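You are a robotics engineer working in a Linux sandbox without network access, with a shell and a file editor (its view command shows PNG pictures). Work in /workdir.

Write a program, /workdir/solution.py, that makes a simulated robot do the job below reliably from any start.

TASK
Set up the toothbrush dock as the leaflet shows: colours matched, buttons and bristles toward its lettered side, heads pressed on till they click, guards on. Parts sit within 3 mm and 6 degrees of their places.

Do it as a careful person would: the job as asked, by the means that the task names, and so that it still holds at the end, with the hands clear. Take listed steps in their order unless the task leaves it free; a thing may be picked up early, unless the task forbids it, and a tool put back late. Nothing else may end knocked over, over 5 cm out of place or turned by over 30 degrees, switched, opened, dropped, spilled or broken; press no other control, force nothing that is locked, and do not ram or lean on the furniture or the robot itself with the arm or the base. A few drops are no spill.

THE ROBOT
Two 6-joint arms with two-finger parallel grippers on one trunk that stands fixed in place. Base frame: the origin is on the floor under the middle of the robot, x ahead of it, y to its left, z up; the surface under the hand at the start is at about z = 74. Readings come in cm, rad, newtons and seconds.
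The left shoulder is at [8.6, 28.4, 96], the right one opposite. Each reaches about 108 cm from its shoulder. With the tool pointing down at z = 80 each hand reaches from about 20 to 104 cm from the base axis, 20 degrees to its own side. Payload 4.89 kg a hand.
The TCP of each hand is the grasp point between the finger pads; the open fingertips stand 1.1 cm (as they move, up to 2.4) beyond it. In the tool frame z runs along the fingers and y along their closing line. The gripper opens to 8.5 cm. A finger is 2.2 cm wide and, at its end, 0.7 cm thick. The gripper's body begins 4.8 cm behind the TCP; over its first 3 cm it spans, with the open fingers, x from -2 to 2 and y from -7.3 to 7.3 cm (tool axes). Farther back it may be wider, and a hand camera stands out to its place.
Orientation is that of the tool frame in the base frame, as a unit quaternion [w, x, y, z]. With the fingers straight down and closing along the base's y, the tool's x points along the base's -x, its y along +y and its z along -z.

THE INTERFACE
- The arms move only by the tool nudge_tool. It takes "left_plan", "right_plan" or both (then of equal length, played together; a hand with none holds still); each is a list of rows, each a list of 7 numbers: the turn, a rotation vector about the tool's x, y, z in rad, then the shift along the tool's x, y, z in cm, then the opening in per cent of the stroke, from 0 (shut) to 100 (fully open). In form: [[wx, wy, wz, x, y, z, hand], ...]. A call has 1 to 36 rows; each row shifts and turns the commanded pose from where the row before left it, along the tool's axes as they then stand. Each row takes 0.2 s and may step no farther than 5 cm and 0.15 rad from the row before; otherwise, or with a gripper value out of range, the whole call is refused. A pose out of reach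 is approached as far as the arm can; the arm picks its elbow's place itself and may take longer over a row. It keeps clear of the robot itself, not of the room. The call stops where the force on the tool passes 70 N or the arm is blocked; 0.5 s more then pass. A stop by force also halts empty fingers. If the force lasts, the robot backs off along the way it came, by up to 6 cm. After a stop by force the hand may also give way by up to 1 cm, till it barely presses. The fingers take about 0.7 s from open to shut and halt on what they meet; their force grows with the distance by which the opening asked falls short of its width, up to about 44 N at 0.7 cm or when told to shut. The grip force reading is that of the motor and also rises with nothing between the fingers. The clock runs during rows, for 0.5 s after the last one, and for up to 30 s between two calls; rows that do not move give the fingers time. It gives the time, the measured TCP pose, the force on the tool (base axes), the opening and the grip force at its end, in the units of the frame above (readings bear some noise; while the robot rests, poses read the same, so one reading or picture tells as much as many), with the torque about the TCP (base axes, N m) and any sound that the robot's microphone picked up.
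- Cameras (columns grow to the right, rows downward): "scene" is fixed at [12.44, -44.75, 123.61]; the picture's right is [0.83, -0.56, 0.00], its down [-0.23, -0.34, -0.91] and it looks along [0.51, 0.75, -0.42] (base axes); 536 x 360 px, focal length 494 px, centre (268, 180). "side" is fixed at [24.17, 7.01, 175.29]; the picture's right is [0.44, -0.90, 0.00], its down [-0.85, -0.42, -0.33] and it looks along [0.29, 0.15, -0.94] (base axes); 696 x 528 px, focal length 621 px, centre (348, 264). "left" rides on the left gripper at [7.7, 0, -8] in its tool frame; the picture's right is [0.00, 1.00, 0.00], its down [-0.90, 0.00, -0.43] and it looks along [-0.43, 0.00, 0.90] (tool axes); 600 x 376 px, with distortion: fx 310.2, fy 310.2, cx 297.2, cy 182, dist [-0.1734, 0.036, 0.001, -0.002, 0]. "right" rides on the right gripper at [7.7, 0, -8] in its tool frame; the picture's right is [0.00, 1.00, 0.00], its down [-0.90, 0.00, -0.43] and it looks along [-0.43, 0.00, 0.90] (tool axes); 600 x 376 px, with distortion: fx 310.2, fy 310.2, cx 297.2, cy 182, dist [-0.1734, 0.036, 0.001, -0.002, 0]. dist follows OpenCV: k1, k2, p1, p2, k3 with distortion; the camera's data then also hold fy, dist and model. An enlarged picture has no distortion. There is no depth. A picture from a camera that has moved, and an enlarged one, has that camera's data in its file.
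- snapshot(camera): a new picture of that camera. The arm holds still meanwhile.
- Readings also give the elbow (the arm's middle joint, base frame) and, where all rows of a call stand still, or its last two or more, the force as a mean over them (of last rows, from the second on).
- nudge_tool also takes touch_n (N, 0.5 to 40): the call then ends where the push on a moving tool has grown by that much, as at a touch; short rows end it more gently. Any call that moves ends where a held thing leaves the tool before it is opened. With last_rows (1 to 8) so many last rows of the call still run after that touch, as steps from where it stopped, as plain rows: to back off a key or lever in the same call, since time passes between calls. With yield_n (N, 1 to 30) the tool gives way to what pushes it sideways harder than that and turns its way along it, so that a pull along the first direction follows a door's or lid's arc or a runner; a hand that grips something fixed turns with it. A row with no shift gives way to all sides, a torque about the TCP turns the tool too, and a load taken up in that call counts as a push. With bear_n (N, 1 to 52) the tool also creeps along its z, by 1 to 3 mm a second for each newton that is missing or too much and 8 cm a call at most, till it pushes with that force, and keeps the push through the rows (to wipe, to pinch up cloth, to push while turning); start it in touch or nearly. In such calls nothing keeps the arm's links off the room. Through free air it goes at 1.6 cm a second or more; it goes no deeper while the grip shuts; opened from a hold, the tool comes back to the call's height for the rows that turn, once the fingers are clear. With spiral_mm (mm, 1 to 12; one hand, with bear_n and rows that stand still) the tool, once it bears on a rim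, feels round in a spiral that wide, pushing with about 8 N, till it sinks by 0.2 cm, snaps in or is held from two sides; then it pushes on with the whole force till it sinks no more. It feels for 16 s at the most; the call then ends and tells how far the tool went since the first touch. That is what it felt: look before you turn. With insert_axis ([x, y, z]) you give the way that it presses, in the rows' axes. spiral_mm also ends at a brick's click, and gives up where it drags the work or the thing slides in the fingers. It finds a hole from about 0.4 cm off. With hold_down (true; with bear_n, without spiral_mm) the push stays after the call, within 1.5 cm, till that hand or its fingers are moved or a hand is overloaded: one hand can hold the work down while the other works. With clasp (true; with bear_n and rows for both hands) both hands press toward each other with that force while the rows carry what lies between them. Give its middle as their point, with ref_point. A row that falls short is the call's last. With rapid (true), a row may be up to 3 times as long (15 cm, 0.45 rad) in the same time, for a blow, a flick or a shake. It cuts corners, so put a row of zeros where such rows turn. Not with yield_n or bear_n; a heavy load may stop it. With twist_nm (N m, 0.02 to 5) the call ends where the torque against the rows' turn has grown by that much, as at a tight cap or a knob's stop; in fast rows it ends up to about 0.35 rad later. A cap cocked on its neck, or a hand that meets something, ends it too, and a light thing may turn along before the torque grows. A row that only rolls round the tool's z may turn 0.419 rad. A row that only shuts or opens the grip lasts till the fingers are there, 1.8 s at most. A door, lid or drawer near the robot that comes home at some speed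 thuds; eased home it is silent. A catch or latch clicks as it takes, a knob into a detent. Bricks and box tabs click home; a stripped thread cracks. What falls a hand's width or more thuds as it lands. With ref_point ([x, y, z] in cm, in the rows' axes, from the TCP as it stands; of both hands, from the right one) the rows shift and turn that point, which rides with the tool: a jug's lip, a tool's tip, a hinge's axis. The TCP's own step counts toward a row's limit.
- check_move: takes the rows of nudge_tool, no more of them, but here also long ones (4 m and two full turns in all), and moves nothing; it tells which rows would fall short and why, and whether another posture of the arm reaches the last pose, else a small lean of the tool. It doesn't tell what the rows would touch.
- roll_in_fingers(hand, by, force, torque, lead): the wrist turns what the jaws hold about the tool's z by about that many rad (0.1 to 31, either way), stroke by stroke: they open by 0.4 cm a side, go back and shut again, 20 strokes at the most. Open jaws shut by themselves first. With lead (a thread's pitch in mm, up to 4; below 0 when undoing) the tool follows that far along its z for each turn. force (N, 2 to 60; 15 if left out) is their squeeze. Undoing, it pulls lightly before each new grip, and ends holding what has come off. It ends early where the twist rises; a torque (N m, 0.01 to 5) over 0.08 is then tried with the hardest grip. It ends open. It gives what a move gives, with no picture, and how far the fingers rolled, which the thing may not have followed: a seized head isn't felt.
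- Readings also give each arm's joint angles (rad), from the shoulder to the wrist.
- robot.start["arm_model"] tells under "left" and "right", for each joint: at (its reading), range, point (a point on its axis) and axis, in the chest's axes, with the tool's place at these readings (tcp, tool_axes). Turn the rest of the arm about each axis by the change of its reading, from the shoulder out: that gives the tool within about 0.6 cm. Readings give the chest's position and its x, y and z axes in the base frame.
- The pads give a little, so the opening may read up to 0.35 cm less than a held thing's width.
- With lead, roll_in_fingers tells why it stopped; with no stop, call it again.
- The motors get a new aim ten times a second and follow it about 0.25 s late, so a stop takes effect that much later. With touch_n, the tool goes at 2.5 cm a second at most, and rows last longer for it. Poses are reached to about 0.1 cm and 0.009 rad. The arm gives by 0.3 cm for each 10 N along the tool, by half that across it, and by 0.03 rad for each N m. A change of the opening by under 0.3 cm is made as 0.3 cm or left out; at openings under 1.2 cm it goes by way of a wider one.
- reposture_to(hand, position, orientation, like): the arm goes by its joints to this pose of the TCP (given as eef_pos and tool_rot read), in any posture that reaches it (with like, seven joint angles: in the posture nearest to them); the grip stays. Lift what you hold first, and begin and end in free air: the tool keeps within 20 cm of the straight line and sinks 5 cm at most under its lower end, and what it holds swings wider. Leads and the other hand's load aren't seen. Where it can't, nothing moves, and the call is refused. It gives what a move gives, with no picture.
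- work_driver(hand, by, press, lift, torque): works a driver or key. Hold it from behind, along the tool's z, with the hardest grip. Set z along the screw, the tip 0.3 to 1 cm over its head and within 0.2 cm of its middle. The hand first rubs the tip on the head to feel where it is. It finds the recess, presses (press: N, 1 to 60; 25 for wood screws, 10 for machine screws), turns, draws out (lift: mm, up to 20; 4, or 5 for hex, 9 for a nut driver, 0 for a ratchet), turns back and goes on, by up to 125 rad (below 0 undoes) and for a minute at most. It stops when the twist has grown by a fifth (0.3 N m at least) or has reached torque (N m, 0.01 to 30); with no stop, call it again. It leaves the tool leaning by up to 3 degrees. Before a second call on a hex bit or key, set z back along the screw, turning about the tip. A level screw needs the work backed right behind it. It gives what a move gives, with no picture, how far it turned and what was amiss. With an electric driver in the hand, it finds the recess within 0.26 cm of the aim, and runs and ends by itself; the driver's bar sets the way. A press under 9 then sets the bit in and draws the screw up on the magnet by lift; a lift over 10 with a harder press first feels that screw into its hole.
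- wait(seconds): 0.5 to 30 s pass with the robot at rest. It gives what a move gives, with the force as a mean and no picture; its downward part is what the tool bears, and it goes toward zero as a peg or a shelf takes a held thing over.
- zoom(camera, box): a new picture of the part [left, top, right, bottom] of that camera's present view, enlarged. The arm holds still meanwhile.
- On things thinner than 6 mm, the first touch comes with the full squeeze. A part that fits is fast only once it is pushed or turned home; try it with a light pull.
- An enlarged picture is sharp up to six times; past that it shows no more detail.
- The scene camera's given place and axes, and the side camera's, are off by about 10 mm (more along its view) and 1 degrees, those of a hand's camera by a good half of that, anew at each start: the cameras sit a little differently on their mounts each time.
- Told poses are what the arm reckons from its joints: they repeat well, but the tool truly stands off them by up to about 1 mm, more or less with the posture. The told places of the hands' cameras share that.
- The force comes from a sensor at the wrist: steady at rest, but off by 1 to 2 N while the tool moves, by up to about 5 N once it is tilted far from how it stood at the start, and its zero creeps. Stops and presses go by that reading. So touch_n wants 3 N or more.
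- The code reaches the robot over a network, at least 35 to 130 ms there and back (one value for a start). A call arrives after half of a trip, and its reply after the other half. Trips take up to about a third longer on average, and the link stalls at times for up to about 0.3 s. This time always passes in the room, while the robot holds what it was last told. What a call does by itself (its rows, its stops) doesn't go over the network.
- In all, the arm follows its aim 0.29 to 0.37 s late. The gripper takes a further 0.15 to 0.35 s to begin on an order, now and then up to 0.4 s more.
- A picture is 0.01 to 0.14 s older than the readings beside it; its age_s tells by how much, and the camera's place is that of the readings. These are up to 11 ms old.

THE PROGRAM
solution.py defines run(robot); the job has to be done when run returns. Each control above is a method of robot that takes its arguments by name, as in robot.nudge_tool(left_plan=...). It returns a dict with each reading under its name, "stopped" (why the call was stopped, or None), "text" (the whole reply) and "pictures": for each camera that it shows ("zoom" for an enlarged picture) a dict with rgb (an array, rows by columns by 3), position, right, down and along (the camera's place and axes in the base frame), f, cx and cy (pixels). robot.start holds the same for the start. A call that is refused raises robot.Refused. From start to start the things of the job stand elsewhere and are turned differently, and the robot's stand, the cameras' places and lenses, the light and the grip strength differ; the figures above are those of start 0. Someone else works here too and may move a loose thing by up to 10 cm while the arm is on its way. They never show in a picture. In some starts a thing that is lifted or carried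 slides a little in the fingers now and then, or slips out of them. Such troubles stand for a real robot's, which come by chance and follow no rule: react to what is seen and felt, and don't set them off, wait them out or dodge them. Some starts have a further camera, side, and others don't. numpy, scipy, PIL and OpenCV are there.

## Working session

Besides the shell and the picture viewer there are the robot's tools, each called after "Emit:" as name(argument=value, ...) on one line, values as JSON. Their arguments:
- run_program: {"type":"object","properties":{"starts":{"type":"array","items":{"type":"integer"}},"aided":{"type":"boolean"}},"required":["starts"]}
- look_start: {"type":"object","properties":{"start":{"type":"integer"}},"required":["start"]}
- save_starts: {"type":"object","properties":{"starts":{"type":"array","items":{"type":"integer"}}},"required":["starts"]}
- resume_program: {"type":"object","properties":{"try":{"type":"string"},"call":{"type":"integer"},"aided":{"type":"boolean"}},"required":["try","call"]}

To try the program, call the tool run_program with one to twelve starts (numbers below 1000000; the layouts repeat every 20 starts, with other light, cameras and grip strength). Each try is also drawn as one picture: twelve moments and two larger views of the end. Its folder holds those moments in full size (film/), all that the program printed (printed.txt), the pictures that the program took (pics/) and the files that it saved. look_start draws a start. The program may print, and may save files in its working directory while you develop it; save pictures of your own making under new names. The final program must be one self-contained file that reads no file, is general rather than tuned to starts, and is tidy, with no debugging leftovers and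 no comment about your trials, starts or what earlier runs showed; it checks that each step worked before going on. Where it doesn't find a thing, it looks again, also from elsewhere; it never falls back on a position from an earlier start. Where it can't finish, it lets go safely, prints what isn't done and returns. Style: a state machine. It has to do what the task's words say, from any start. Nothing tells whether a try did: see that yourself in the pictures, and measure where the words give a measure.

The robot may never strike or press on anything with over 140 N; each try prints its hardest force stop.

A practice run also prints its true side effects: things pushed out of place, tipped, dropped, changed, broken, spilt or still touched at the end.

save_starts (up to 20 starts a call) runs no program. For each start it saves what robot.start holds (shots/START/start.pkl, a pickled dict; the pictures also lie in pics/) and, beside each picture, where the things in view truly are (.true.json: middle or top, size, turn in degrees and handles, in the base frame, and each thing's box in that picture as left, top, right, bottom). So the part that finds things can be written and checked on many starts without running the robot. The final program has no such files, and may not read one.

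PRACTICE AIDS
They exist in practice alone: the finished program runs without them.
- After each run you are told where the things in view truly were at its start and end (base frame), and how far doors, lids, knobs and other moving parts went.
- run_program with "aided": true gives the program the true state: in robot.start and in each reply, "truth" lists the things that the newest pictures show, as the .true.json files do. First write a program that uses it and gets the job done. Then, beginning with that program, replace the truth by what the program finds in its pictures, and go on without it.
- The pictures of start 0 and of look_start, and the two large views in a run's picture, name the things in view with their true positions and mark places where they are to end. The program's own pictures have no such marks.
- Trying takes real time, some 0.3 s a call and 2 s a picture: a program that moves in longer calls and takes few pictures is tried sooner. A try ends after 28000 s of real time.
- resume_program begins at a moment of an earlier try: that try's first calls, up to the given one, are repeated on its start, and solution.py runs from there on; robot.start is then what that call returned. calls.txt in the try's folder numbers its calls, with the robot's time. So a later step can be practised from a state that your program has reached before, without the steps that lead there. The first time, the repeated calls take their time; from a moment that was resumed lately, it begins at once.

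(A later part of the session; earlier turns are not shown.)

```bash
cd /workdir && cat src/d*.py src/f*.py
```

```text
# ----------------------------------------------------------------------------------------- arm

SHOULDER = np.array([6.0, 42.0, 96.0])
UPPER_ARM, FOREARM, WRIST_ASIDE, WRIST_BACK, HAND = 42.5, 39.2, 13.4, 10.0, 24.2
STROKE = 8.5
DOWN = np.diag([1.0, -1.0, -1.0, 1.0])  # fingers down, camera toward +x
# What is in the arm's way: balls (x, y, z, radius), the floor's height, and the x beyond which the
# links have to stay low, under the wall cabinet.
Space = namedtuple("Space", "balls floor cabinet")
UNDER_CABINET = 128.0


class Trouble(Exception):
    """A step did not work out."""


def fingertip(gap):
    """How far the fingertips stand beyond the TCP."""
    return np.interp(gap, (0, 1.2, 2.6, 4.2, 6.4, 8.5), (2.37, 2.41, 2.37, 2.21, 1.78, 1.08))


def hand_boxes(gap):
    """Boxes (x, y and z extents in the tool frame) round the half of the hand at positive y."""
    side, tip = gap / 2, fingertip(gap)
    return np.array([[(-1.1, 1.1), (side, side + 0.75), (tip - 3.8, tip)],
                     [(-1.1, 1.1), (side, side + 1.4), (tip - 3.8, tip - 0.6)],
                     [(-1.5, 1.5), (side, side + 2.3), (tip - 4.5, tip - 3.0)],
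                     [(-2.0, 2.0), (side, side + 3.3), (tip - 6.2, tip - 4.1)],
                     [(-2.0, 2.0), (0, side / 2 + 5.3), (-6.5, tip - 6.2)],
                     [(-2.0, 2.0), (0, 7.3), (-9.8, -5.6)],
                     [(-4.0, 4.0), (0, 4.4), (-HAND, -6.3)],
                     [(3.0, 10.5), (0, 2.8), (-12.0, -6.0)]])


def wrist_axes(tcp, along):
    """The wrist's centre, the normal of the arm's plane and the axis of the wrist's middle joint."""
    wrist = tcp - HAND * along
    x, y = (wrist - SHOULDER)[:, :2].T
    swing = np.arctan2(y, x) + np.arcsin(np.minimum(WRIST_ASIDE / np.hypot(x, y), 1))
    left = np.c_[-np.sin(swing), np.cos(swing), 0 * swing]
    return wrist, left, unit(np.cross(along, left))


def posture(poses, cabinet=np.inf):
    """For tool poses: whether the arm reaches them, the wrist's roll and points along the links."""
    across, along, tcp = poses[:, :3, 0], poses[:, :3, 2], poses[:, :3, 3]
    wrist, left, out = wrist_axes(tcp, along)
    roll = np.arctan2((across * np.cross(out, along)).sum(1), -(across * out).sum(1))
    knuckle = wrist - WRIST_BACK * out
    forearm_end = knuckle + WRIST_ASIDE * left
    span, toward = norm(forearm_end - SHOULDER, axis=1), unit(forearm_end - SHOULDER)
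    ahead = np.minimum((span ** 2 + UPPER_ARM ** 2 - FOREARM ** 2) / (2 * span), UPPER_ARM)[:, None]
    elbow = SHOULDER + ahead * toward + np.sqrt(UPPER_ARM ** 2 - ahead ** 2) * np.cross(toward, left)
    bones = ((forearm_end, elbow, 8), (knuckle, forearm_end, 3), (wrist, knuckle, 3))
    links = np.stack([a + (b - a) * n / count for a, b, count in bones for n in range(count)], 1)
    reached = ((span < UPPER_ARM + FOREARM - 1.0) & (span > 22) & (abs(roll) < 2.9)
               & (abs((along * left).sum(1)) < 0.8)
               & ((forearm_end - SHOULDER) * np.cross(left, UP) > 0)[:, 0]
               & (links[..., ::2] < (cabinet, UNDER_CABINET)).any(2).all(1))
    return reached, roll, links


def between(start, end, step=2.0, step_turn=0.1):
    """Poses along the straight way to the end; the wrist rolls the way that its range allows."""
    roll = posture(np.array([start, end]))[1]
    lean = np.arccos(np.clip(start[:3, 2] @ end[:3, 2], -1, 1))
    way = norm(end[:3, 3] - start[:3, 3])
    count = int(max(way / step, (abs(roll[1] - roll[0]) + 1.5 * lean + way / 40) / step_turn)) + 1
    share = np.arange(1, count + 1)[:, None] / count
    tcp = start[:3, 3] + share * (end[:3, 3] - start[:3, 3])
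    along = unit(start[:3, 2] + share * (end[:3, 2] - start[:3, 2]))
    out, roll = wrist_axes(tcp, along)[2], roll[0] + share * (roll[1] - roll[0])
    across = np.sin(roll) * np.cross(out, along) - np.cos(roll) * out
    poses = np.tile(np.eye(4), (count, 1, 1))
    poses[:, :3] = np.stack([across, np.cross(along, across), along, tcp], 2)
    return poses


def clearance(poses, gap, space, load=None):
    """How far hand, arm and load (balls in the tool frame) stay from the balls, for each pose.

    It is far below zero where a pose is out of reach or the hand meets the floor.
    """
    poses, (balls, floor, cabinet) = np.asarray(poses).reshape(-1, 4, 4), space
    reached, _, links = posture(poses, cabinet)
    boxes = hand_boxes(gap)
    corners = np.array([block(x, (-y[1], y[1]), z) for x, y, z in boxes])
    lowest = np.einsum("nj,bcj->nbc", poses[:, 2, :3], corners).min(2) + poses[:, 2, 3:]
    spare = np.r_[0.08, 0.08, np.full(len(boxes) - 2, 1.55)]
    reached &= (lowest - spare > floor).all(1) & (links[..., 2].min(1) > floor + 8)
    room = np.full(len(poses), -9.0)
    for n in np.flatnonzero(reached):
        local = (balls[:, :3] - poses[n, :3, 3]) @ poses[n, :3, :3]
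        folded = np.c_[local[:, 0], abs(local[:, 1]), local[:, 2]][:, None]
        outside = np.maximum(np.maximum(boxes[..., 0] - folded, folded - boxes[..., 1]), 0)
        gaps = [norm(outside, axis=2), norm(balls[:, None, :3] - links[n], axis=2) - 5.2]
        if load is not None:
            gaps.append(norm(local[:, None] - load[:, :3], axis=2) - load[:, 3])
        room[n] = (np.hstack(gaps).min(1) - balls[:, 3]).min()
    return room


def raised(pose, height, cabinet):
    """The pose lifted to a height, and drawn toward the shoulder if it is then out of reach."""
    pose = shift(z=max(height - pose[2, 3], 0)) @ pose
    inward = frame(np.r_[unit((SHOULDER - pose[:3, 3])[:2]), 0])
    for _ in range(15):
        if posture(pose[None], cabinet)[0][0]:
            break
        pose = inward @ pose
    return pose


def tool_pose(reply, side="left"):
    w, x, y, z = reply[side + "_tool_rot"]
    return frame(reply[side + "_eef_pos"], Rotation.from_quat([x, y, z, w]).as_matrix())


class Arm:
    """Moves the left arm, and keeps track of the pose that it was last told to take."""

    def __init__(self, robot):
        self.robot, self.reply = robot, robot.start
        self.aim, self.opening, self.sounds = self.pose, 100.0, []

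    @property
    def pose(self):
        return tool_pose(self.reply)

    @property
    def gap(self):
        return self.reply["left_finger_gap"]

    @property
    def push(self):
        """The upward force on the tool."""
        return self.reply["left_force"][2]

    def park_other(self):
        """Draws the right hand back from the table."""
        start = tool_pose(self.reply, "right")
        way = start[:3, :3].T @ (np.array([24.0, -21.0, 118.0]) - start[:3, 3])
        count = int(norm(way) / 3) + 1
        self.reply = self.robot.nudge_tool(right_plan=[[0, 0, 0, *(way / count).tolist(), 100]] * count)

    def play(self, poses, **options):
        """Runs through the poses. Gives the reason if the robot stopped on the way."""
        rows = []
        for pose in poses:
            step = untwist(inv(self.aim) @ pose).tolist()
            rows.append(step[3:] + step[:3] + [self.opening])
            self.aim = pose
        for first in range(0, len(rows), 36):
            self.reply = self.robot.nudge_tool(left_plan=rows[first:first + 36], **options)
            self.sounds.append(self.reply.get("heard") or "")
            if self.reply["stopped"]:
                self.aim = self.pose
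                return self.reply["stopped"]
        return None

    def move(self, *goals, step=3.0, **options):
        """Goes straight from goal to goal, with a short rest at each."""
        poses = [self.aim]
        for goal in goals:
            poses += [*between(poses[-1], goal, step, 0.12), goal, goal]
        stopped = self.play(poses[1:-1], **options)
        if stopped:
            raise Trouble(stopped)
        miss, give = untwist(inv(self.aim) @ self.pose), 1 + norm(self.reply["left_force"]) / 15
        if norm(miss[:3]) > 0.7 * give or norm(miss[3:]) > 0.05 * give:
            self.aim = self.pose
            raise Trouble("the arm fell short")

    def withdraw(self, height, cabinet):
        """Rises to a height; if the arm can't do so straight, it returns to the posture it began in."""
        self.aim = self.pose
        try:
            self.move(raised(self.aim, height, cabinet), step=2)
        except Trouble:
            start = self.robot.start
            self.reply = self.robot.reposture_to(hand="left", position=start["left_eef_pos"],
                                                 orientation=start["left_tool_rot"], like=start["left_joint angles"])
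            self.aim = self.pose

    def lower(self, depth, step=0.2, touch=4.0):
        """Goes straight down till it touches. Gives whether it did."""
        stopped = self.play(between(self.aim, shift(z=-depth) @ self.aim, step), touch_n=touch)
        if stopped and "left the tool" in stopped:
            raise Trouble(stopped)
        return bool(stopped)

    def press(self, force):
        """Pushes down, little by little, till something clicks or the force is reached; then eases off."""
        rest, self.sounds = self.push, []
        for _ in range(24):
            self.move(shift(z=-0.2) @ self.aim)
            clicked = any("snap" in sound or "click" in sound for sound in self.sounds)
            if self.push - rest > (18 if clicked else force):
                break
        self.move(shift(z=self.pose[2, 3] - self.aim[2, 3]) @ self.aim, step=0.3)
        return clicked

    def grip(self, gap):
        self.opening = float(np.clip(100 * gap / STROKE, 0, 100))
        self.play([self.aim])
        self.play([self.aim] * 2)


# -------------------------------------------------------------------------------------- survey

CELL = 0.25
GRID = np.stack(np.meshgrid(np.arange(28, 108, CELL), np.arange(-50, 100, CELL), indexing="ij"), -1)
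# Heights on a part's axis at which it is looked for.
SPINES = {"handle": (3.0, 5.0, 7.0, 10.0, 12.0), "ring": (0.6,), "head": (1.0, 2.5, 4.5, 6.0, 7.0),
          "guard": (1.3,)}


def disc(radius):
    reach = np.arange(-int(radius), int(radius) + 1)
    return (np.hypot(reach, reach[:, None]) <= radius).astype(np.uint8)


def opened(image, radius):
    """The image without what is bright and narrower than twice the radius."""
    return cv2.morphologyEx(image, cv2.MORPH_OPEN, disc(radius))


def offset(chart, way):
    """The chart with the value from some way off at each cell."""
    return cv2.warpAffine(chart, np.array([[1, 0, -way[1] / CELL], [0, 1, -way[0] / CELL]]), chart.shape[::-1])


def away_from(places, distance):
    """The cells that lie farther than a distance from all of the places."""
    return np.all([norm(GRID - place[:2], axis=2) > distance for place in places], 0)


def largest_patch(mask):
    count, labels, stats, _ = cv2.connectedComponentsWithStats(mask.astype(np.uint8))
    return labels == 1 + (stats[1:, cv2.CC_STAT_AREA].argmax() if count > 1 else 0)


def best_poses(charts, poses, least, apart):
    """From one chart of scores for each pose: the best places as (score, pose there), best first."""
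    charts = np.array(charts)
    best = charts.max(0)
    while best.max() > least:
        row, column = np.unravel_index(best.argmax(), best.shape)
        yield best[row, column], shift(*GRID[row, column]) @ poses[charts[:, row, column].argmax()]
        best[norm(GRID - GRID[row, column], axis=2) < apart] = 0


def free_pixels(view, known=()):
    """1 where neither the hand nor the known things cover the view."""
    solids = [placed(pose, piece.points) for pose, piece in view.hand()]
    solids += [placed(part.pose, piece.points) for part in known for piece in part.shape]
    free = np.ones(view.raw.shape[:2], np.float32)
    for points in solids:
        corners = cv2.convexHull(view.project(points).round().astype(np.int32))
        cv2.fillConvexPoly(free, corners, 0)
        cv2.polylines(free, [corners], True, 0, int(0.5 * view.scale(points.mean(0))) + 1)
    free[[0, -1]] = free[:, [0, -1]] = 0
    return free


def stands_out(view, colour):
    """How much each pixel looks like a small thing of a colour."""
    if colour != "white":
        return view.tint(colour)
    pale = view.rgb.min(2)
    return ramp(pale / (opened(pale, view.f / 22) + 0.05), 1.08, 1.35) * ramp(view.hsv[1], 0.4, 0.2)


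class Survey:
    """Wide views of the table, laid over each other on level planes."""

    def __init__(self, views):
        self.views = views

    def charter(self, layer, known=()):
        """A function that charts a layer of the views at a height, as a mean over those that see it."""
        masks = [free_pixels(view, known)[..., None] for view in self.views]
        stacks = [np.dstack([np.atleast_3d(layer(view)) * mask, mask]) for view, mask in zip(self.views, masks)]

        def chart(height):
            points = np.dstack([GRID, np.full(GRID.shape[:2], height)])
            total = sum(sample(stack, view.project(points)) for view, stack in zip(self.views, stacks))
            return np.squeeze(total[..., :-1] / (total[..., -1:] + 0.6))

        return chart

    def docks(self):
        """Docks at the places where the four coloured marks may lie on a white ground, best first."""
        height = TABLE + DOCK_HEIGHT
        band = disc(SOCKET_MARK / CELL) - np.pad(disc(1.5 / CELL), 2).astype(np.float32)
        white = cv2.blur(self.charter(lambda view: view.tint("white"))(height), (5, 5))
        marks = {colour: cv2.filter2D(self.charter(lambda view: view.tint("pale " + colour))(height), -1,
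                                      band / band.sum()) for colour in COLOURS}
        poses = [shift(z=height) @ turn("z", angle) for angle in range(0, 360, 4)]
        charts = [np.prod([offset(marks[c], placed(pose, SOCKETS[c])) for c in COLOURS], 0).clip(0) ** 0.25
                  * np.min([offset(white, placed(pose, (x, y, 0))) for x in (-3, 3) for y in (-6, 0, 6)], 0)
                  for pose in poses]
        return [Part("dock", None, pose) for _, pose in islice(best_poses(charts, poses, 0.05, 8), 2)]

    def ground(self, dock):
        """A chart of the table's top in front of the leaflet, and balls that fill the leaflet."""
        table = dock.pose[2, 3] - DOCK_HEIGHT
        wood = self.charter(lambda view: view.tint("wood"))(table) > 0.6
        top = np.zeros(wood.shape, np.uint8)
        cv2.fillConvexPoly(top, cv2.convexHull(cv2.findNonZero(opened(wood.astype(np.uint8), 2.5 / CELL))), 1)
        paper = self.charter(lambda view: ramp(view.hsv[1], 0.14, 0.08) * ramp(view.hsv[2], 0.4, 0.55), [dock])(table)
        paper = ((paper > 0.5) & (GRID[..., 0] > dock.pose[0, 3] + 5)).astype(np.uint8)
        sheet = largest_patch(opened(cv2.morphologyEx(paper, cv2.MORPH_CLOSE, disc(2 / CELL)) * top, 2 / CELL))
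        foot = [GRID[sheet[:, n].argmax(), n] for n in np.flatnonzero(sheet.any(0))[::10]]
        leaflet = [(x + 2 + 0.4 * z, y, table + z, 2.0) for x, y in foot for z in np.arange(1, 28, 2.5)]
        top[np.maximum.accumulate(sheet)] = 0
        return top, np.array(leaflet).reshape(-1, 4)

    def bare(self, top, table, known):
        """A chart of how far each place on the table lies from any edge or rim."""
        middle = np.r_[GRID[top > 0].mean(0), table]
        plain = self.charter(lambda view: view.clutter(middle), known)(table + TRAY) < 0.3
        return cv2.distanceTransform(plain * cv2.erode(top, disc(2 / CELL), borderValue=0), cv2.DIST_L2, 5) * CELL

    def parts(self, kind, colour, known, table, free):
        """Where a part may stand or lie within the free cells, as (score, part), best first."""
        tint = colour or {"head": "white", "guard": "yellow"}[kind]
        chart = self.charter(lambda view: stands_out(view, tint), known)

        def level(height):
            soft = cv2.GaussianBlur(chart(table + 0.3 + height), (0, 0), 0.4 / CELL)
            return (soft - opened(soft, 2.5 / CELL)) * free

        poses, charts = [shift(z=table + 0.3)], [np.min([level(height) for height in SPINES[kind]], 0)]
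        if len(SPINES[kind]) > 1:
            radius = BALLS[kind][0, 3]
            low = level(radius)
            for angle in range(0, 180, 6):
                poses.append(shift(z=table + 0.3 + radius) @ turn("z", angle) @ turn("y", 90)
                             @ shift(z=-np.mean(SPINES[kind])))
                along = [offset(low, placed(poses[-1], height * UP)) for height in SPINES[kind]]
                beyond = [offset(low, placed(poses[-1], height * UP)) for height in (-1.5, SPINES[kind][-1] + 2.5)]
                charts.append(0.35 * (np.min(along, 0) + np.mean(along, 0)) - 0.7 * np.max(beyond, 0))
        return [(score, Part(kind, colour, pose)) for score, pose in islice(best_poses(charts, poses, 0.1, 2.5), 12)]
```

```bash
cd /workdir && cat src/e*.py
```

```text
# -------------------------------------------------------------------------------------- vision

# Hue from, to, and the saturation at which a colour begins to count and counts fully.
TINTS = {"blue": (190, 240, 0.3, 0.48), "green": (90, 170, 0.15, 0.35), "orange": (5, 32, 0.45, 0.65),
         "purple": (258, 320, 0.15, 0.35), "yellow": (48, 70, 0.3, 0.5), "wood": (22, 46, 0.22, 0.32),
         "pale blue": (190, 240, 0.08, 0.2), "pale green": (90, 170, 0.06, 0.15),
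         "pale orange": (5, 42, 0.1, 0.25), "pale purple": (258, 320, 0.06, 0.15)}

# The play of a fit: how far a thing may shift (cm) and turn (rad) from where it is expected.
LEVEL = np.array([1, 1, 1, 1e-4, 1e-4, 0.3])
LOOSE = np.array([1, 1, 1, 0.2, 0.2, 0.2])
SLIDING = np.array([1, 1, 0.002, 1e-4, 1e-4, 0.3])
HELD_FAST = np.array([0.04, 0.05, 0.05, 0.004, 0.006, 1e-4])
HELD_SLID = np.array([0.04, 0.05, 0.5, 0.02, 0.1, 1e-4])
HELD_ASKEW = np.array([0.3, 0.1, 0.3, 0.05, 0.2, 1e-4])

Outline = namedtuple("Outline", "points normals colours")


class Match(namedtuple("Match", "part evidence edges")):
    """A part as fitted to views, and how well they bear it out."""

    @property
    def good(self):
        return self.edges > 0.42


def sample(image, pixels):
    pixels = pixels.astype(np.float32)
    return cv2.remap(image, pixels[..., 0], pixels[..., 1], cv2.INTER_LINEAR,
                     borderMode=cv2.BORDER_REPLICATE)


def camera_pose(picture):
    axes = np.column_stack([picture[key] for key in ("right", "down", "along")])
    return frame(picture["position"], Rotation.from_matrix(axes).as_matrix())


class Eye:
    """The left hand's camera, with what is known of its mount and its colour cast."""

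    def __init__(self, robot, arm):
        self.robot, self.arm = robot, arm
        self.lens = robot.start["pictures"]["left"]
        self.mount = inv(arm.pose) @ camera_pose(self.lens)
        self.error, self.gains, self.pictures = np.eye(4), np.full(3, 1 / 255, np.float32), 1

    def picture(self, points=None, held=None):
        """A view enlarged round the points, or of all that the camera sees."""
        size = np.array(self.lens["rgb"].shape[1::-1])
        low, high = np.zeros(2), size
        if points is not None:
            local = placed(inv(self.arm.pose @ self.mount @ self.error), points)
            flat = np.clip(local[:, :2] / np.maximum(local[:, 2:], 1), -1.2, 1.2)
            square, (k1, k2) = (flat ** 2).sum(1, keepdims=True), self.lens["dist"][:2]
            pixels = flat * (1 + k1 * square + k2 * square ** 2) * self.lens["f"]
            pixels += (self.lens["cx"], self.lens["cy"])
            half = size / 2 * np.clip((np.ptp(pixels, axis=0) / size).max(), 1 / 6, 1)
            middle = np.clip((pixels.min(0) + pixels.max(0)) / 2, half, size - half)
            low, high = middle - half, middle + half
        box = [int(round(value)) for value in (*low, *high)]
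        view = View(self.robot.zoom(camera="left", box=box)["pictures"]["zoom"], self.arm.gap, held, self)
        self.pictures += 1
        self.mount = self.mount @ twist(untwist(inv(self.arm.pose @ self.mount) @ view.told) / self.pictures)
        return view

    def balance(self, views):
        """Takes the brightest pale things in the views as white."""
        pixels = np.vstack([cv2.medianBlur(view.raw, 5)[::3, ::3].reshape(-1, 3) for view in views])
        pixels = pixels[pixels.max(1) < 250]
        pale = pixels.min(1)
        self.gains = (1 / np.median(pixels[pale >= np.percentile(pale, 98)], 0)).astype(np.float32)

    def calibrate(self, dock, views):
        """Finds how the camera sits on its mount from views of the dock. Gives the dock and the misfit."""
        marks = np.array([piece.points.mean(0) for piece in dock.shape])
        for reach in (1.8, 0.3):
            seen = [view.project(placed(locate([dock], [view], reach, (0,), LEVEL).part.pose, marks))
                    for view in views]
            error, pose = self.error, dock.pose

            def misfit(step):
                self.error = error @ twist(step[:6])
                dock.pose = pose @ twist([*step[6:9], 0, 0, step[9]])
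                return np.ravel([(view.project(placed(dock.pose, marks)) - pixels) / view.scale(pose[:3, 3])
                                 for view, pixels in zip(views, seen)])

            left = misfit(least_squares(misfit, np.zeros(10), loss="soft_l1", f_scale=0.02).x)
        return np.sqrt((left ** 2).mean())


class View:
    """An undistorted picture with the place that it was taken from."""

    def __init__(self, picture, gap, held, eye):
        self.raw, self.f, self.centre = picture["rgb"], picture["f"], np.array([picture["cx"], picture["cy"]])
        self.told, self.gap, self.held, self.eye, self.layers = camera_pose(picture), gap, held, eye, {}

    @property
    def camera(self):
        return self.told @ self.eye.error

    @property
    def tool(self):
        return self.told @ inv(self.eye.mount)

    @cached_property
    def rgb(self):
        return cv2.GaussianBlur(self.raw * self.eye.gains, (0, 0), 0.7 + self.f / 2500)

    @cached_property
    def hsv(self):
        return cv2.split(cv2.cvtColor(self.rgb, cv2.COLOR_RGB2HSV))

    def project(self, points):
        camera = self.camera
        local = (points - camera[:3, 3]) @ camera[:3, :3]
        return local[..., :2] / np.maximum(local[..., 2:], 0.5) * self.f + self.centre

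    def slopes(self, points):
        """Pixels that the points move for each cm along x, y and z."""
        return (self.project(points[:, None] + 0.01 * np.eye(3)) - self.project(points)[:, None]) / 0.01

    def scale(self, points):
        """Pixels to the cm at the points."""
        camera = self.camera
        return self.f / np.maximum((points - camera[:3, 3]) @ camera[:3, 2], 1)

    def contains(self, pixels):
        return ((pixels > 3) & (pixels < np.array(self.raw.shape[1::-1]) - 4)).all(-1)

    def tint(self, colour):
        """How well each pixel fits a colour, from 0 to 1."""
        if colour not in self.layers:
            hue, saturation, value = self.hsv
            if colour == "white":
                layer = ramp(saturation, 0.35, 0.15) * ramp(value, 0.15, 0.3)
            else:
                low, high, weak, strong = TINTS[colour]
                layer = (ramp(hue, low - 4, low) * ramp(hue, high + 4, high) * ramp(saturation, weak, strong)
                         * ramp(value, 0.05, 0.12))
            self.layers[colour] = layer.astype(np.float32)
        return self.layers[colour]

    def grain(self, blur):
        """The direction of the edges at a blur, as cosine and sine of twice their angle."""
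        blur = round(max(blur, 0.8), 1)
        if blur not in self.layers:
            soft = cv2.GaussianBlur(self.rgb, (0, 0), blur * 0.7)
            dy, dx = np.gradient(soft * blur, axis=(0, 1))
            terms = np.dstack([(dx * dx - dy * dy).sum(2), (2 * dx * dy).sum(2), (dx * dx + dy * dy).sum(2)])
            terms = cv2.GaussianBlur(terms, (0, 0), blur * 0.7)
            self.layers[blur] = terms[..., :2] / (terms[..., 2:] + 0.025 ** 2)
        return self.layers[blur]

    def clutter(self, point):
        """How much each pixel lies on a sharp edge, for things as far off as the point."""
        blur = max(0.06 * self.scale(point), 0.7)
        fine, coarse = (cv2.GaussianBlur(self.rgb, (0, 0), size * blur) for size in (1, 2.5))
        sharp = norm(fine - coarse, axis=2) / (norm(coarse, axis=2) + 0.2)
        return ramp(cv2.dilate(sharp, disc(2 * blur)), 0.015, 0.04)

    def hand(self):
        """The fingers and what they hold, as (pose, piece) pairs."""
        tool = self.tool
        pieces = [(tool @ turn("z", side), piece) for side in (0, 180) for piece in finger(round(self.gap, 1))]
        return pieces + ([(tool @ self.held.pose, piece) for piece in self.held.shape] if self.held else [])


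@lru_cache(None)
def finger(gap):
    return [Piece(block(*box)) for box in hand_boxes(gap)[:4]]


def hidden(points, eye, pose, piece, margin):
    """Which of the points the piece, grown by the margin, hides from the eye."""
    normals = piece.planes[:, :3] @ pose[:3, :3].T
    height = (points - pose[:3, 3]) @ normals.T + piece.planes[:, 3] - margin
    climb = (eye - points) @ normals.T
    crossing = -height / np.where(abs(climb) < 1e-9, 1e-9, climb)
    enters = np.where(climb <= -1e-9, crossing, 0).max(1)
    return np.maximum(enters, 0) < np.where(climb > -1e-9, crossing, 1).min(1)


def outline(part, view, spacing, others=(), above=-np.inf):
    """Points along the edges of a part that show in the view, with their outward normals there."""
    points, normals, colours = [], [], []
    for piece in part.shape:
        corners = placed(part.pose, piece.points)
        pixels = view.project(corners)
        first = cv2.convexHull(pixels.astype(np.float32), returnPoints=False)[:, 0]
        second = np.roll(first, -1)
        sides = pixels[second] - pixels[first]
        ends = np.r_[0, np.cumsum(norm(sides, axis=1))]
        count = int(np.clip(ends[-1] / view.scale(corners.mean(0)) / spacing, 8, 12 / spacing))
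        at = np.interp((np.arange(count) + 0.5) / count * ends[-1], ends, np.arange(len(ends)))
        side, share = at.astype(int), (at % 1)[:, None]
        points.append(corners[first[side]] * (1 - share) + corners[second[side]] * share)
        normals.append(unit(sides[side][:, ::-1] * (1, -1)))
        colours += [piece.colour or ""] * count
    points, normals, eye = np.vstack(points), np.vstack(normals), view.camera[:3, 3]
    shown = view.contains(view.project(points)) & (points[:, 2] > above)
    solids = [(part.pose, piece, -0.015) for piece in part.shape]
    solids += [(pose, piece, 0.06) for pose, piece in view.hand()]
    solids += [(other.pose, piece, 0.06) for other in others for piece in other.shape]
    for pose, piece, margin in solids:
        if piece.planes is not None and shown.any():
            shown[shown] = ~hidden(points[shown], eye, pose, piece, margin)
    return Outline(points[shown], normals[shown], np.array(colours)[shown])


def agreement(view, line, blur, shifts=np.zeros((1, 3))):
    """How well the view bears out an outline, for each of the shifts: evidence, edges and colour."""
    if len(line.points) < 8:
        return np.zeros((3, len(shifts)))
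    scale = np.median(view.scale(line.points))
    pixels = view.project(line.points)[:, None] + shifts @ view.slopes(line.points)
    x, y = line.normals.T
    edges = (sample(view.grain(blur * scale), pixels) * np.c_[x * x - y * y, 2 * x * y][:, None]).sum(2)
    inside = pixels - line.normals[:, None] * max(0.1 * scale, 2)
    colours = np.vstack([sample(view.tint(colour), inside[line.colours == colour])
                         for colour in set(line.colours.tolist()) - {""}] or [0 * edges])
    return np.array([(edges - 0.3).sum(0) + 0.5 * (colours - 0.5).sum(0), edges.mean(0), colours.mean(0)])


def edge_offsets(view, line, reach):
    """Pixels from each point of an outline to the edge near it, and how clear that edge is."""
    steps = np.arange(-np.ceil(reach) - 1, np.ceil(reach) + 1.1, 0.5)
    profile = sample(view.rgb, view.project(line.points)[:, None] + steps[:, None] * line.normals[:, None])
    strength = norm(profile[:, 2:] - profile[:, :-2], axis=2)
    steps, middle = steps[2:-2], strength[:, 1:-1]
    peaks = (middle >= strength[:, :-2]) & (middle > strength[:, 2:])
    best = (middle * peaks * np.exp(-(steps / reach) ** 2)).argmax(1)
    rows = np.arange(len(best))
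    before, top, after = (strength[rows, best + n] for n in range(3))
    nudge = 0.25 * (after - before) / np.maximum(2 * top - before - after, 1e-6)
    return steps[best] + np.clip(nudge, -0.25, 0.25), peaks[rows, best] * ramp(top, 0.008, 0.03)


def refine(part, views, play, basis=None, **sight):
    """Draws a part onto the edges in the views.

    The play is along the axes of the basis, which by default stands level in the middle of the part.
    """
    basis = frame(part.middle) if basis is None else basis
    start, total = part.pose, np.zeros(6)
    for reach in (0.2, 0.15, 0.1, 0.07, 0.05, 0.04):
        rows, offsets, weights = [np.zeros((0, 6))], [], []
        for view in views:
            line = outline(part, view, 0.1, **sight)
            if len(line.points):
                scale = view.scale(line.points)
                offset, weight = edge_offsets(view, line, max(reach * np.median(scale), 2))
                slope = (view.slopes(line.points) * line.normals[:, None]).sum(2) / scale[:, None]
                moment = np.cross(line.points - basis[:3, 3], slope)
                rows.append(np.c_[slope @ basis[:3, :3], moment @ basis[:3, :3]])
                offsets += list(offset / scale)
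                weights += list(weight)
        rows, offsets, step = np.vstack(rows), np.array(offsets), np.zeros(6)
        for _ in range(4):
            weight = np.array(weights) / (1 + ((offsets - rows @ step) / (reach / 3)) ** 2) ** 2
            weighed = rows.T * weight * 30 / max(len(rows), 30) / 0.015 ** 2
            stiffness = 1 / np.square(play)
            step = np.linalg.solve(weighed @ rows + np.diag(stiffness), weighed @ offsets - stiffness * total)
        total += step
        part = part.at(basis @ twist(total) @ inv(basis) @ start)
    scores = np.array([agreement(view, outline(part, view, 0.1, **sight), 0.03)[:, 0] for view in views])
    return Match(part, scores[:, 0].sum(), (scores[:, 1].mean() + scores[:, 1].min()) / 2)


def locate(guesses, views, reach, heights, play, basis=None, **sight):
    """The best match for any of the guesses, moved by up to the reach and to any of the heights."""
    step = max(reach / 10, 0.08)
    across = np.arange(-round(reach / step), round(reach / step) + 1) * step
    shifts = np.array(list(product(across, across, heights))) @ (np.eye(3) if basis is None else basis[:3, :3].T)
    found = []
    for guess in guesses:
        score = sum(agreement(view, outline(guess, view, 0.2, **sight), 0.7 * step, shifts)[0] for view in views)
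        found.append((score.max(), guess.at(frame(shifts[score.argmax()]) @ guess.pose)))
    found.sort(key=lambda entry: -entry[0])
    return max((refine(part, views, play, basis, **sight) for _, part in found[:4]), key=evidence)


def evidence(match):
    return match.evidence


def spun(part):
    return [part.at(part.pose @ turn("z", angle)) for angle in range(0, 360, 15)]


def rest_poses(guess):
    """The ways in which a part may rest about the guess, as (guesses, play, how unlikely it is)."""
    def resting(attitude, turns):
        parts = [guess.at(turn("z", angle) @ attitude) for angle in turns]
        return [part.at(frame([*(guess.middle - part.middle)[:2], guess.floor - part.floor]) @ part.pose)
                for part in parts]

    if guess.kind == "ring":
        return [(resting(np.eye(4), [0]), LOOSE * (1, 1, 1, 0.15, 0.15, 1e-3), 0),
                (resting(turn("y", 90), range(0, 180, 15)), LOOSE, 5)]
    if guess.kind == "guard":
        return [(resting(attitude, range(0, span, 15)), LEVEL, doubt) for attitude, span, doubt in
                ((np.eye(4), 180, 0), (turn("x", 180), 180, 17), (turn("x", 90), 360, 0), (turn("y", 90), 360, 0))]
    if guess.upright:
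        leaning = [part for tilt in (5, 10) for angle in range(0, 360, 45)
                   for part in resting(turn("y", tilt) @ turn("z", -angle), [angle])]
        return [(spun(guess.at(frame(guess.pose[:3, 3]))), LEVEL, 0), (leaning, LOOSE, 12)]
    bearing = np.degrees(np.arctan2(guess.pose[1, 2], guess.pose[0, 2]))
    attitudes = [turn("y", slope) @ turn("z", roll) for slope in range(80, 101, 5)
                 for roll in range(0, 360, 90 if guess.kind == "head" else 360)]
    return [([part for attitude in attitudes for part in resting(attitude, bearing + end + np.r_[-10:11:5])], LOOSE, 0)
            for end in (0, 180)]


def recognise(guess, views, reach, heights, others):
    """The best match for a part that rests about the guess, in whatever way."""
    sight = dict(others=others, above=guess.floor + 2.5 if guess.kind == "handle" and guess.upright else -np.inf)
    lengthwise = 0.3
    if guess.kind in STANDS and guess.lying:  # it may be propped on something
        reach, heights, lengthwise = 2.4, (-0.3, 0.3, 1.0, 1.8, 3.3), 4
    matches = []
    for guesses, play, doubt in rest_poses(guess):
        match = locate(guesses, views, reach, heights, play, **sight)
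        if guess.kind in STANDS:
            basis = frame(match.part.middle, match.part.pose[:3, :3])
            slides = np.arange(-lengthwise, lengthwise + 0.01, 0.1)
            match = max(match, locate(spun(match.part), views, 0.16, slides, play, basis, **sight), key=evidence)
        matches.append((match.evidence - doubt * len(views), match))
    return max(matches, key=lambda entry: entry[0])[1]


def colour_seen(part, views, others):
    """Which of the four colours a handle or ring shows most of."""
    def share(colour):
        painted = Part(part.kind, "pale " + colour, part.pose)
        return sum(agreement(view, outline(painted, view, 0.2, others), 0.03)[2, 0] for view in views)

    return max(COLOURS, key=share)


def squared(held, height):
    """A part in the tool frame as the fingers leave it that close at a height: midway and flat to the pads."""
    place = placed(held.pose, height * UP)
    if held.kind in COLOURED and abs(held.pose[1, 2]) < 0.7:
        closing = unit(held.pose[1, :3] * (1, 1, 0))
    else:
        closing = np.eye(3)[abs(held.pose[1, :3]).argmax()] * np.sign(max(held.pose[1, :3], key=abs))
    swing = twist([0, 0, 0, *np.cross(held.pose[:3, :3] @ closing, (0, 1, 0))])
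    held = held.at(frame(place) @ swing @ frame(-place) @ held.pose)
    sides = held.section(height)[:, 1]
    return held.at(shift(y=-(sides.min() + sides.max()) / 2) @ held.pose)


def in_fingers(held, height, views, trusted=False):
    """The best match for a part that was held thus in the tool frame, and whether it has moved since.

    The views have to give the same place for the camera. A trusted pose is only touched up.
    """
    tool = views[0].tool
    part = held.at(tool @ held.pose)
    axis = part.pose[:3, 2]
    across = unit(np.cross(tool[:3, 1], axis))
    basis = frame(placed(part.pose, height * UP), np.c_[across, np.cross(axis, across), axis])

    def tipped(pitches, rocks):
        return [part.at(basis @ turn("y", pitch) @ turn("x", rock) @ inv(basis) @ part.pose)
                for pitch in pitches for rock in rocks]

    best = fast = refine(part, views, HELD_FAST, basis)
    if not trusted:
        slid = locate(tipped(range(-6, 7), (0,)), views, 0, np.arange(-1.6, 0.9, 0.06), HELD_SLID, basis)
        if slid.edges > fast.edges + 0.06 and slid.evidence > fast.evidence + 6 * len(views):
            best = slid
    if best.edges < 0.55 and len(views) > 1:
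        askew = locate(tipped(range(-32, 33, 4), (-3, 0, 3)), views, 0.8, np.arange(-1.2, 1.3, 0.15), HELD_ASKEW, basis)
        if askew.edges > best.edges + 0.12:
            best = askew
    return best, best is not fast
```

```bash
cd /workdir && cat src/g*.py src/h*.py
```

```text
# ------------------------------------------------------------------------------------ planning

HOVER = 4.2
# How each kind is held: the heights on its axis (the later ones only where it lies), how far the fingertips
# reach past, the angle between the ways to close on it, how far the hand may lean while it stands, and how
# far aside of the fingers' middle it may be.
Hold = namedtuple("Hold", "heights past spacing lean asides")
HOLDS = {"handle": Hold((10.3, 6.5, 3.0), 1.0, 15, 20, (0,)),
         "ring": Hold((0.4,), 0.25, 15, 20, (0, -0.45, 0.45, -0.8, 0.8)),
         "head": Hold((6.5, 1.3), 1.1, 180, 40, (0,)),
         "guard": Hold((1.6,), 0.7, 90, 40, (0, -0.45, 0.45, -0.9, 0.9))}
MOST_LEAN = 60
Grasp = namedtuple("Grasp", "cost part tool gap rise height")
Goal = namedtuple("Goal", "cost part socket")
# A way to look: from how far, at which angles from the vertical (best first), and how far off the fingers'
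# line the target may lie in the picture; beyond 30 degrees it shows between the fingers.
Look = namedtuple("Look", "distance slants sight", defaults=(38,))


def route(start, goal, gap, space, safe, load):
    """Poses to go through from start to goal: up to a clear height (the safe one at best), across and down."""
    ends = clearance([start, goal], gap, space, load)
    best, best_room = None, -np.inf
    near = norm(start[:3, 3] - goal[:3, 3]) < 16
    for height in [0] * bool(near) + sorted(np.arange(96, 113, 2.0), key=lambda z: (z < safe, abs(z - safe))):
        stops = [start, *[raised(end, height, space.cabinet) for end in (start, goal) if height], goal]
        poses = np.vstack([between(a, b) for a, b in zip(stops, stops[1:])])
        away = norm(poses[:, None, :3, 3] - np.array([start[:3, 3], goal[:3, 3]]), axis=2)
        asked = np.minimum((ends - 0.2 + 0.1 * away).min(1), 2.5)
        room = (clearance(poses, gap, space, load) - asked).min()
        if room > best_room + 0.3 or room >= 0:
            best, best_room = stops[1:], room
        if room >= 0:
            break
    return best, best_room


def viewpoints(target, look, bearings, mount, gap, space, load):
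    """Tool poses that show the target clear of the balls, as (cost, bearing, pose), best first."""
    options, balls, (distance, slants, most) = [], space.balls, look
    for bearing, slant, farther in product(bearings, slants, (0, 4, 9)):
        lean = slant - np.clip(slant, 15, most)
        eye = placed(frame(target) @ turn("z", bearing) @ turn("y", slant), (0, 0, distance + farther))
        pose = turn("z", bearing) @ turn("y", lean) @ DOWN
        pose[:3, 3] = eye - placed(pose, mount[:3, 3])
        sight, offsets = unit(eye - target), balls[:, :3] - target
        along = offsets @ sight
        blocked = (along > 2) & (norm(offsets - along[:, None] * sight, axis=1) < balls[:, 3] + 1.2)
        options.append((farther / 6 + abs(slant - slants[0]) / 15 + 3 * blocked.any(), bearing, pose))
    poses = np.array([pose for _, _, pose in options])
    room, roll = clearance(poses, gap, space, load), posture(poses)[1]
    return sorted(((cost + abs(r) / 3 + 2 * ramp(free, 3, 1), bearing, pose)
                   for (cost, bearing, pose), free, r in zip(options, room, roll) if free > 1),
                  key=lambda option: option[0])


def strain(tools):
    """The cost of the hand's lean and roll at each tool pose; infinite where it is out of reach."""
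    reached, roll, _ = posture(tools)
    lean = np.degrees(np.arccos(np.clip(-tools[:, 2, 2], -1, 1)))
    return np.where(reached & (lean < MOST_LEAN + 4), lean / 12 + (lean / 25) ** 2 + abs(roll) / 4, np.inf)


def awkwardness(tools, gap, space, rise):
    """The cost of working at each tool pose, coming from above; infinite where it can't be done."""
    room = np.min([clearance(shift(z=height) @ tools, gap, space) for height in (0, rise / 2, rise)], 0)
    return np.where(room > 0.1, strain(tools) + 4 * ramp(room, 1.5, 0.1) ** 2, np.inf)


def righting(part, space):
    """The cost of leaning the hand over the top of a lying part, as is needed to stand it up."""
    place = frame(placed(part.pose, HOLDS[part.kind].heights[0] * UP) + 2.2 * UP)
    bearing = np.degrees(np.arctan2(part.pose[1, 2], part.pose[0, 2]))
    tools = np.array([place @ turn("z", bearing + side) @ turn("y", lean) @ DOWN @ shift(z=-0.8)
                      for side, lean in ((0, 35), (180, -55))])
    return awkwardness(tools, 3.5, space, 5).min()


def footprint(tool, width, gap):
    """Places that the two fingertips pass over while they close."""
    sides = np.linspace(width / 2 + 0.3, gap / 2 + 1.0, 6)
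    points = np.stack(np.meshgrid(np.linspace(-1.2, 1.2, 9), np.r_[sides, -sides], fingertip(gap)), -1)
    return placed(tool, points.reshape(-1, 3))[:, :2]


def grasps(part, space, roughness, failed, tilts=(0,)):
    """The ways to take a part, cheapest first.

    Roughness tells how uneven the ground is at places; tool poses like the failed ones cost more. The
    hand leans about its closing line; only where it does not fit otherwise is that line tilted too.
    """
    hold, axis, floor = HOLDS[part.kind], part.pose[:3, 2], part.floor
    space = space._replace(balls=space.balls[space.balls[:, 2:].sum(1) > floor + 0.7], floor=floor)
    if part.lying:
        bearings = np.degrees(np.arctan2(axis[1], axis[0])) + np.arange(0, 360, 180 if part.kind in STANDS else 90)
    else:
        bearings = heading(part.pose) + np.arange(0, 360, hold.spacing)
    most = hold.lean if axis[2] > 0.7 else MOST_LEAN
    leans = [lean for lean in range(-most, most + 1, 5) if abs(lean) < 10 or lean % 10 == 0 or most == MOST_LEAN]
    ways = list(product(leans, hold.asides))
    holds = np.array([turn("y", lean) @ DOWN @ shift(aside, 0, hold.past - 2.4) for lean, aside in ways])
    options = []
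    for height, bearing, tilt, margin in product(hold.heights[:None if part.lying else 1], bearings, tilts, (1.6, 0.9)):
        place = frame(placed(part.pose, height * UP)) @ turn("z", bearing) @ turn("x", tilt)
        sides = placed(inv(place), part.section(height))[:, 1]
        tools, width = place @ shift(y=(sides.min() + sides.max()) / 2) @ holds, np.ptp(sides)
        gap, rise = width + margin, max(part.points[:, 2].max() + 1.5 + hold.past - place[2, 3], 5)
        tips = block((-1.1, 1.1), (-gap / 2 - 0.75, gap / 2 + 0.75), (2.42,))
        lowest = (tools[:, 2, :3] @ tips.T).min(1) + tools[:, 2, 3]
        tools[:, 2, 3] += np.maximum(floor + 0.15 - lowest, 0)
        costs = awkwardness(tools, gap, space, rise) + 1.6 - margin + abs(tilt) / 2 + 3 * (height != hold.heights[0])
        if not part.lying:
            costs += 40 * abs(axis @ place[:3, 1]) * (part.kind in STANDS)  # it would stay askew between the pads
        for n in np.flatnonzero(costs < np.inf):
            cost = costs[n] + 2.5 * ways[n][1] ** 2
            cost += sum(6 * ramp(abs(tool[:3, 1] @ tools[n, :3, 1]), 0.7, 1) * ramp(norm((tool - tools[n])[:3, 3]), 3, 0)
                        for tool in failed)
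            if part.kind == "handle" and tools[n, :3, 0] @ part.pose[:3, 0] < 0.65:
                cost += 2  # the button would be out of sight
            if lowest[n] < floor + 1.6:
                cost += 25 * roughness(footprint(tools[n], width, gap)).mean()
            options.append(Grasp(cost, part, tools[n], gap, rise, height))
    if not options and tilts == (0,) and part.kind != "ring":
        return grasps(part, space, roughness, failed, (-26, -13, 13, 26))
    return sorted(options, key=lambda grasp: grasp.cost)


# --------------------------------------------------------------------------------------- bench

# The turns about its own axis that leave a part the same.
SYMMETRY = {"handle": 360, "ring": 15, "head": 360, "guard": 180}


def sort_of(kind, socket):
    """The kind and colour of the part that belongs at a socket."""
    return kind, socket if kind in COLOURED else None


def apart(one, other):
    """The level distance between two parts."""
    return norm((one.middle - other.middle)[:2])


def sits(part, seat, shifted, angle):
    """Whether a part lies within this distance and angle of its seat."""
    error = inv(seat.pose) @ part.pose
    turned = 0 if part.kind == "ring" else heading(error)
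    if part.kind == "guard":
        turned = wrapped(2 * turned) / 2
    return norm(part.middle - seat.middle) < shifted and abs(turned) < angle and error[2, 2] > np.cos(np.radians(angle))


class Bench:
    """What is known of the table and of the things on it."""

    def __init__(self):
        self.dock, self.table, self.cabinet = None, TABLE, 74.0
        self.done, self.tried = set(), set()  # places (kind, socket) that are filled, or perhaps filled
        self.loose = {}  # the parts that are found, with the views of them
        self.held = None  # the part in the fingers, with its pose in the tool frame
        self.guesses = defaultdict(list)  # for each kind and colour, (score, part) where it is yet to be looked for
        self.stands, self.failed = [], []  # holders and pegs; tool poses at which a grasp went wrong
        self.bare, self.leaflet = None, None

    @property
    def floor(self):
        return self.table + TRAY

    @property
    def missing(self):
        return [place for place in product(STEPS, COLOURS) if place not in self.done]

    @property
    def step(self):
        return self.missing[0][0] if self.missing else None

    @property
    def wanted(self):
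        """How many parts of each kind and colour have yet to be found."""
        needed = Counter(sort_of(*place) for place in self.missing)
        return needed - Counter((part.kind, part.colour) for part in [*self.loose, self.held] if part)

    @property
    def fitted(self):
        return [self.seat(*place) for place in sorted(self.done)]

    @property
    def dock_body(self):
        return Part("dock body", None, self.dock.pose)

    def seat(self, kind, socket):
        pose = self.dock.pose @ frame(SOCKETS[socket] - SOCKET_DEPTH * UP) @ SEATS[kind]
        return Part(*sort_of(kind, socket), pose)

    def settle(self, place):
        self.tried.discard(place)
        self.done.add(place)

    def doubt(self, places):
        self.tried |= places
        self.done -= places

    def chart(self, survey):
        """Takes from a survey where the parts may be and where the table is bare."""
        top, self.leaflet = survey.ground(self.dock_body)
        for part in self.loose:
            self.guess(part)
        self.loose, known = {}, [self.dock_body, *self.fitted]
        deck = (abs((GRID - self.dock.pose[:2, 3]) @ self.dock.pose[:2, :2]) < np.max(DOCK_SIZE, 1)[:2]).all(2)
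        deck &= away_from(placed(self.dock.pose, list(SOCKETS.values())), SOCKET_MARK + 0.5)
        for (kind, colour), count in self.wanted.items():
            free = cv2.erode(top, disc(1 / CELL))
            if kind not in COLOURED:
                free *= away_from([part.pose[:3, 3] for part in known + self.stands
                                   if part.kind in ("handle", "holder")], 4)
            found = survey.parts(kind, colour, known, self.table, free)
            if kind not in STANDS:
                found += survey.parts(kind, colour, self.fitted, self.table + DOCK_HEIGHT, deck)
            for score, part in found:
                self.guess(part, score)
            known += [part for _, part in self.guesses[kind, colour][:count]]
        self.bare = survey.bare(top, self.table, known)

    def guess(self, part, score=1.0):
        """Notes a place to look for a part at, unless a better guess lies there."""
        guesses = self.guesses[part.kind, part.colour]
        near = [entry for entry in guesses if apart(part, entry[1]) < 2]
        if all(score >= other for other, _ in near):
            guesses[:] = sorted([entry for entry in guesses if entry not in near] + [(score, part)],
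                                key=lambda entry: -entry[0])[:12]

    def add(self, part, views):
        """Takes note of a loose part, unless it is known already."""
        if all(norm(part.middle - other.middle) > 1.2 for other in self.loose):
            self.loose[part] = views
            if part.kind in STANDS and part.upright and abs(part.floor - self.floor) < 0.3:
                stand = Part(STANDS[part.kind], None, frame(part.pose[:3, 3]))
                self.stands = [other for other in self.stands if apart(stand, other) > 2] + [stand]
        if not self.wanted[part.kind, part.colour]:
            self.guesses[part.kind, part.colour].clear()
            self.tried = {place for place in self.tried if sort_of(*place) != (part.kind, part.colour)}

    def neighbours(self, part):
        """The known things that may hide a part."""
        things = [*self.fitted, *self.loose]
        return [self.dock_body] + [other for other in things + self.stands if apart(part, other) < 20
                                   and (other.kind != part.kind or apart(part, other) > 1.2)]

    def space(self, *spared):
        """All that is in the hand's way, but for what stands at the places of the spared parts."""
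        guessed = [part for key, count in self.wanted.items() for _, part in self.guesses[key][:count]]
        unchecked = [self.seat(*place) for place in self.tried]
        balls = [self.leaflet, *[balls_of(thing.kind, thing.pose) for thing in [self.dock, *self.stands]]]
        for parts, doubt in (([*self.fitted, *unchecked, *self.loose], 0), (guessed, 1)):
            balls += [balls_of(part.kind, part.pose) + (0, 0, 0, doubt) for part in parts
                      if all(apart(part, other) > 1.2 for other in spared)]
        return Space(np.vstack(balls), self.table, self.cabinet)

    def roughness(self, part):
        """A function that tells how likely a rim or the like is at places round a loose part."""
        views = self.loose[part]
        layers = [np.where(free_pixels(view, [part]), view.clutter(part.middle), 0.1).astype(np.float32)
                  for view in views]

        def rough(places):
            points = np.c_[places, np.full(len(places), part.floor + 0.6)][None]
            return np.min([sample(layer, view.project(points))[0] for view, layer in zip(views, layers)], 0)

        return rough

    def socket_goals(self, part):
        """The places in the dock that a part may take. It has to stand upright before it goes there."""
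        sockets = [socket for kind, socket in self.missing if part.pose[2, 2] > 0.9
                   and sort_of(kind, socket) == (part.kind, part.colour) and (kind, socket) not in self.tried]
        return [Goal(0, part.at(self.seat(part.kind, socket).pose @ turn("z", angle)), socket)
                for socket in sockets for angle in range(0, 360, SYMMETRY[part.kind])]

    def rest_goals(self, part):
        """Places on the bare table to put a part down on, upright if it can be, for a better grasp."""
        places, bare = GRID[::12, ::12].reshape(-1, 2), self.bare[::12, ::12].ravel()
        space = self.space(part)
        room = (norm(places[:, None] - space.balls[:, :2], axis=2) - space.balls[:, 3]).min(1)
        costs = (3 * ramp(bare, 7, 2.5) + 4 * ramp(room, 14, 3) + abs(norm(places - SHOULDER[:2], axis=1) - 62) / 8
                 + norm(places - part.middle[:2], axis=1) / 25 + 100 * ((bare < 2.5) | (room < 3)))
        attitudes = [(0, turn("z", heading(self.dock.pose)))]
        if part.pose[2, 2] < -0.7:
            attitudes += [(10, turn(axis, angle)) for axis in "xy" for angle in (90, -90)]
        if not part.upright:
            attitudes.append((25 - 20 * part.pose[2, 2], frame(rotation=part.pose[:3, :3])))
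        goals, fall = [], 0.7 * (part.kind == "ring")  # the fingertips may reach past so flat a part
        for n, (cost, attitude), angle in product(np.argsort(costs)[:16], attitudes, range(-180, 180, 30)):
            rest = part.at(turn("z", angle) @ attitude)
            rest.pose = frame([*places[n] - rest.middle[:2], self.table + fall - rest.floor]) @ rest.pose
            ends = sample(self.bare, (balls_of(rest.kind, rest.pose)[None, :, 1::-1] - GRID[0, 0, ::-1]) / CELL)
            later = righting(rest, space) + 10 * ramp(ends.min(), 2.5, 0) if rest.lying else 0
            goals.append(Goal(20 + cost + later + costs[n] + abs(angle) / 120, rest, None))
        return [goal for goal in goals if goal.cost < 100]

    def best_goal(self, goals, held, gap, taken=(), limit=np.inf):
        """The cheapest of the goals for a part that lies thus in the tool frame; None if all cost over the limit."""
        if not goals:
            return None
        tools = np.array([goal.part.pose for goal in goals]) @ inv(held.pose)
        least, best, spaces = strain(tools) + [goal.cost for goal in goals], None, {}
        for n in np.argsort(least):
            cost, part, socket = goals[n]
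            if least[n] >= limit:
                break
            if socket and tools[n, 2, 0] > 0.25:
                continue  # the camera would not see past the held part
            if socket not in spaces:
                spaces[socket] = self.space(*taken, *([part] if socket else []))
            cost += awkwardness(tools[n:n + 1], gap, spaces[socket], HOVER + 1)[0]
            if cost < limit:
                best, limit = Goal(cost, part, socket), cost
        return best

    def best_grasp(self):
        """The cheapest way to bring a loose part nearer to its place, or None."""
        options = {part: grasps(part, self.space(part), self.roughness(part), self.failed) for part in self.loose}
        for find_goals in (self.socket_goals, self.rest_goals):
            best, limit = None, np.inf
            for part, ways in options.items():
                goals = find_goals(part) if ways else []
                for grasp in ways:
                    held = part.at(inv(grasp.tool) @ part.pose)
                    goal = self.best_goal(goals, held, grasp.gap, [part], limit - grasp.cost)
                    if goal:
                        limit = grasp.cost + goal.cost
                        best = grasp._replace(cost=limit)
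            if best:
                return best
        return None
```

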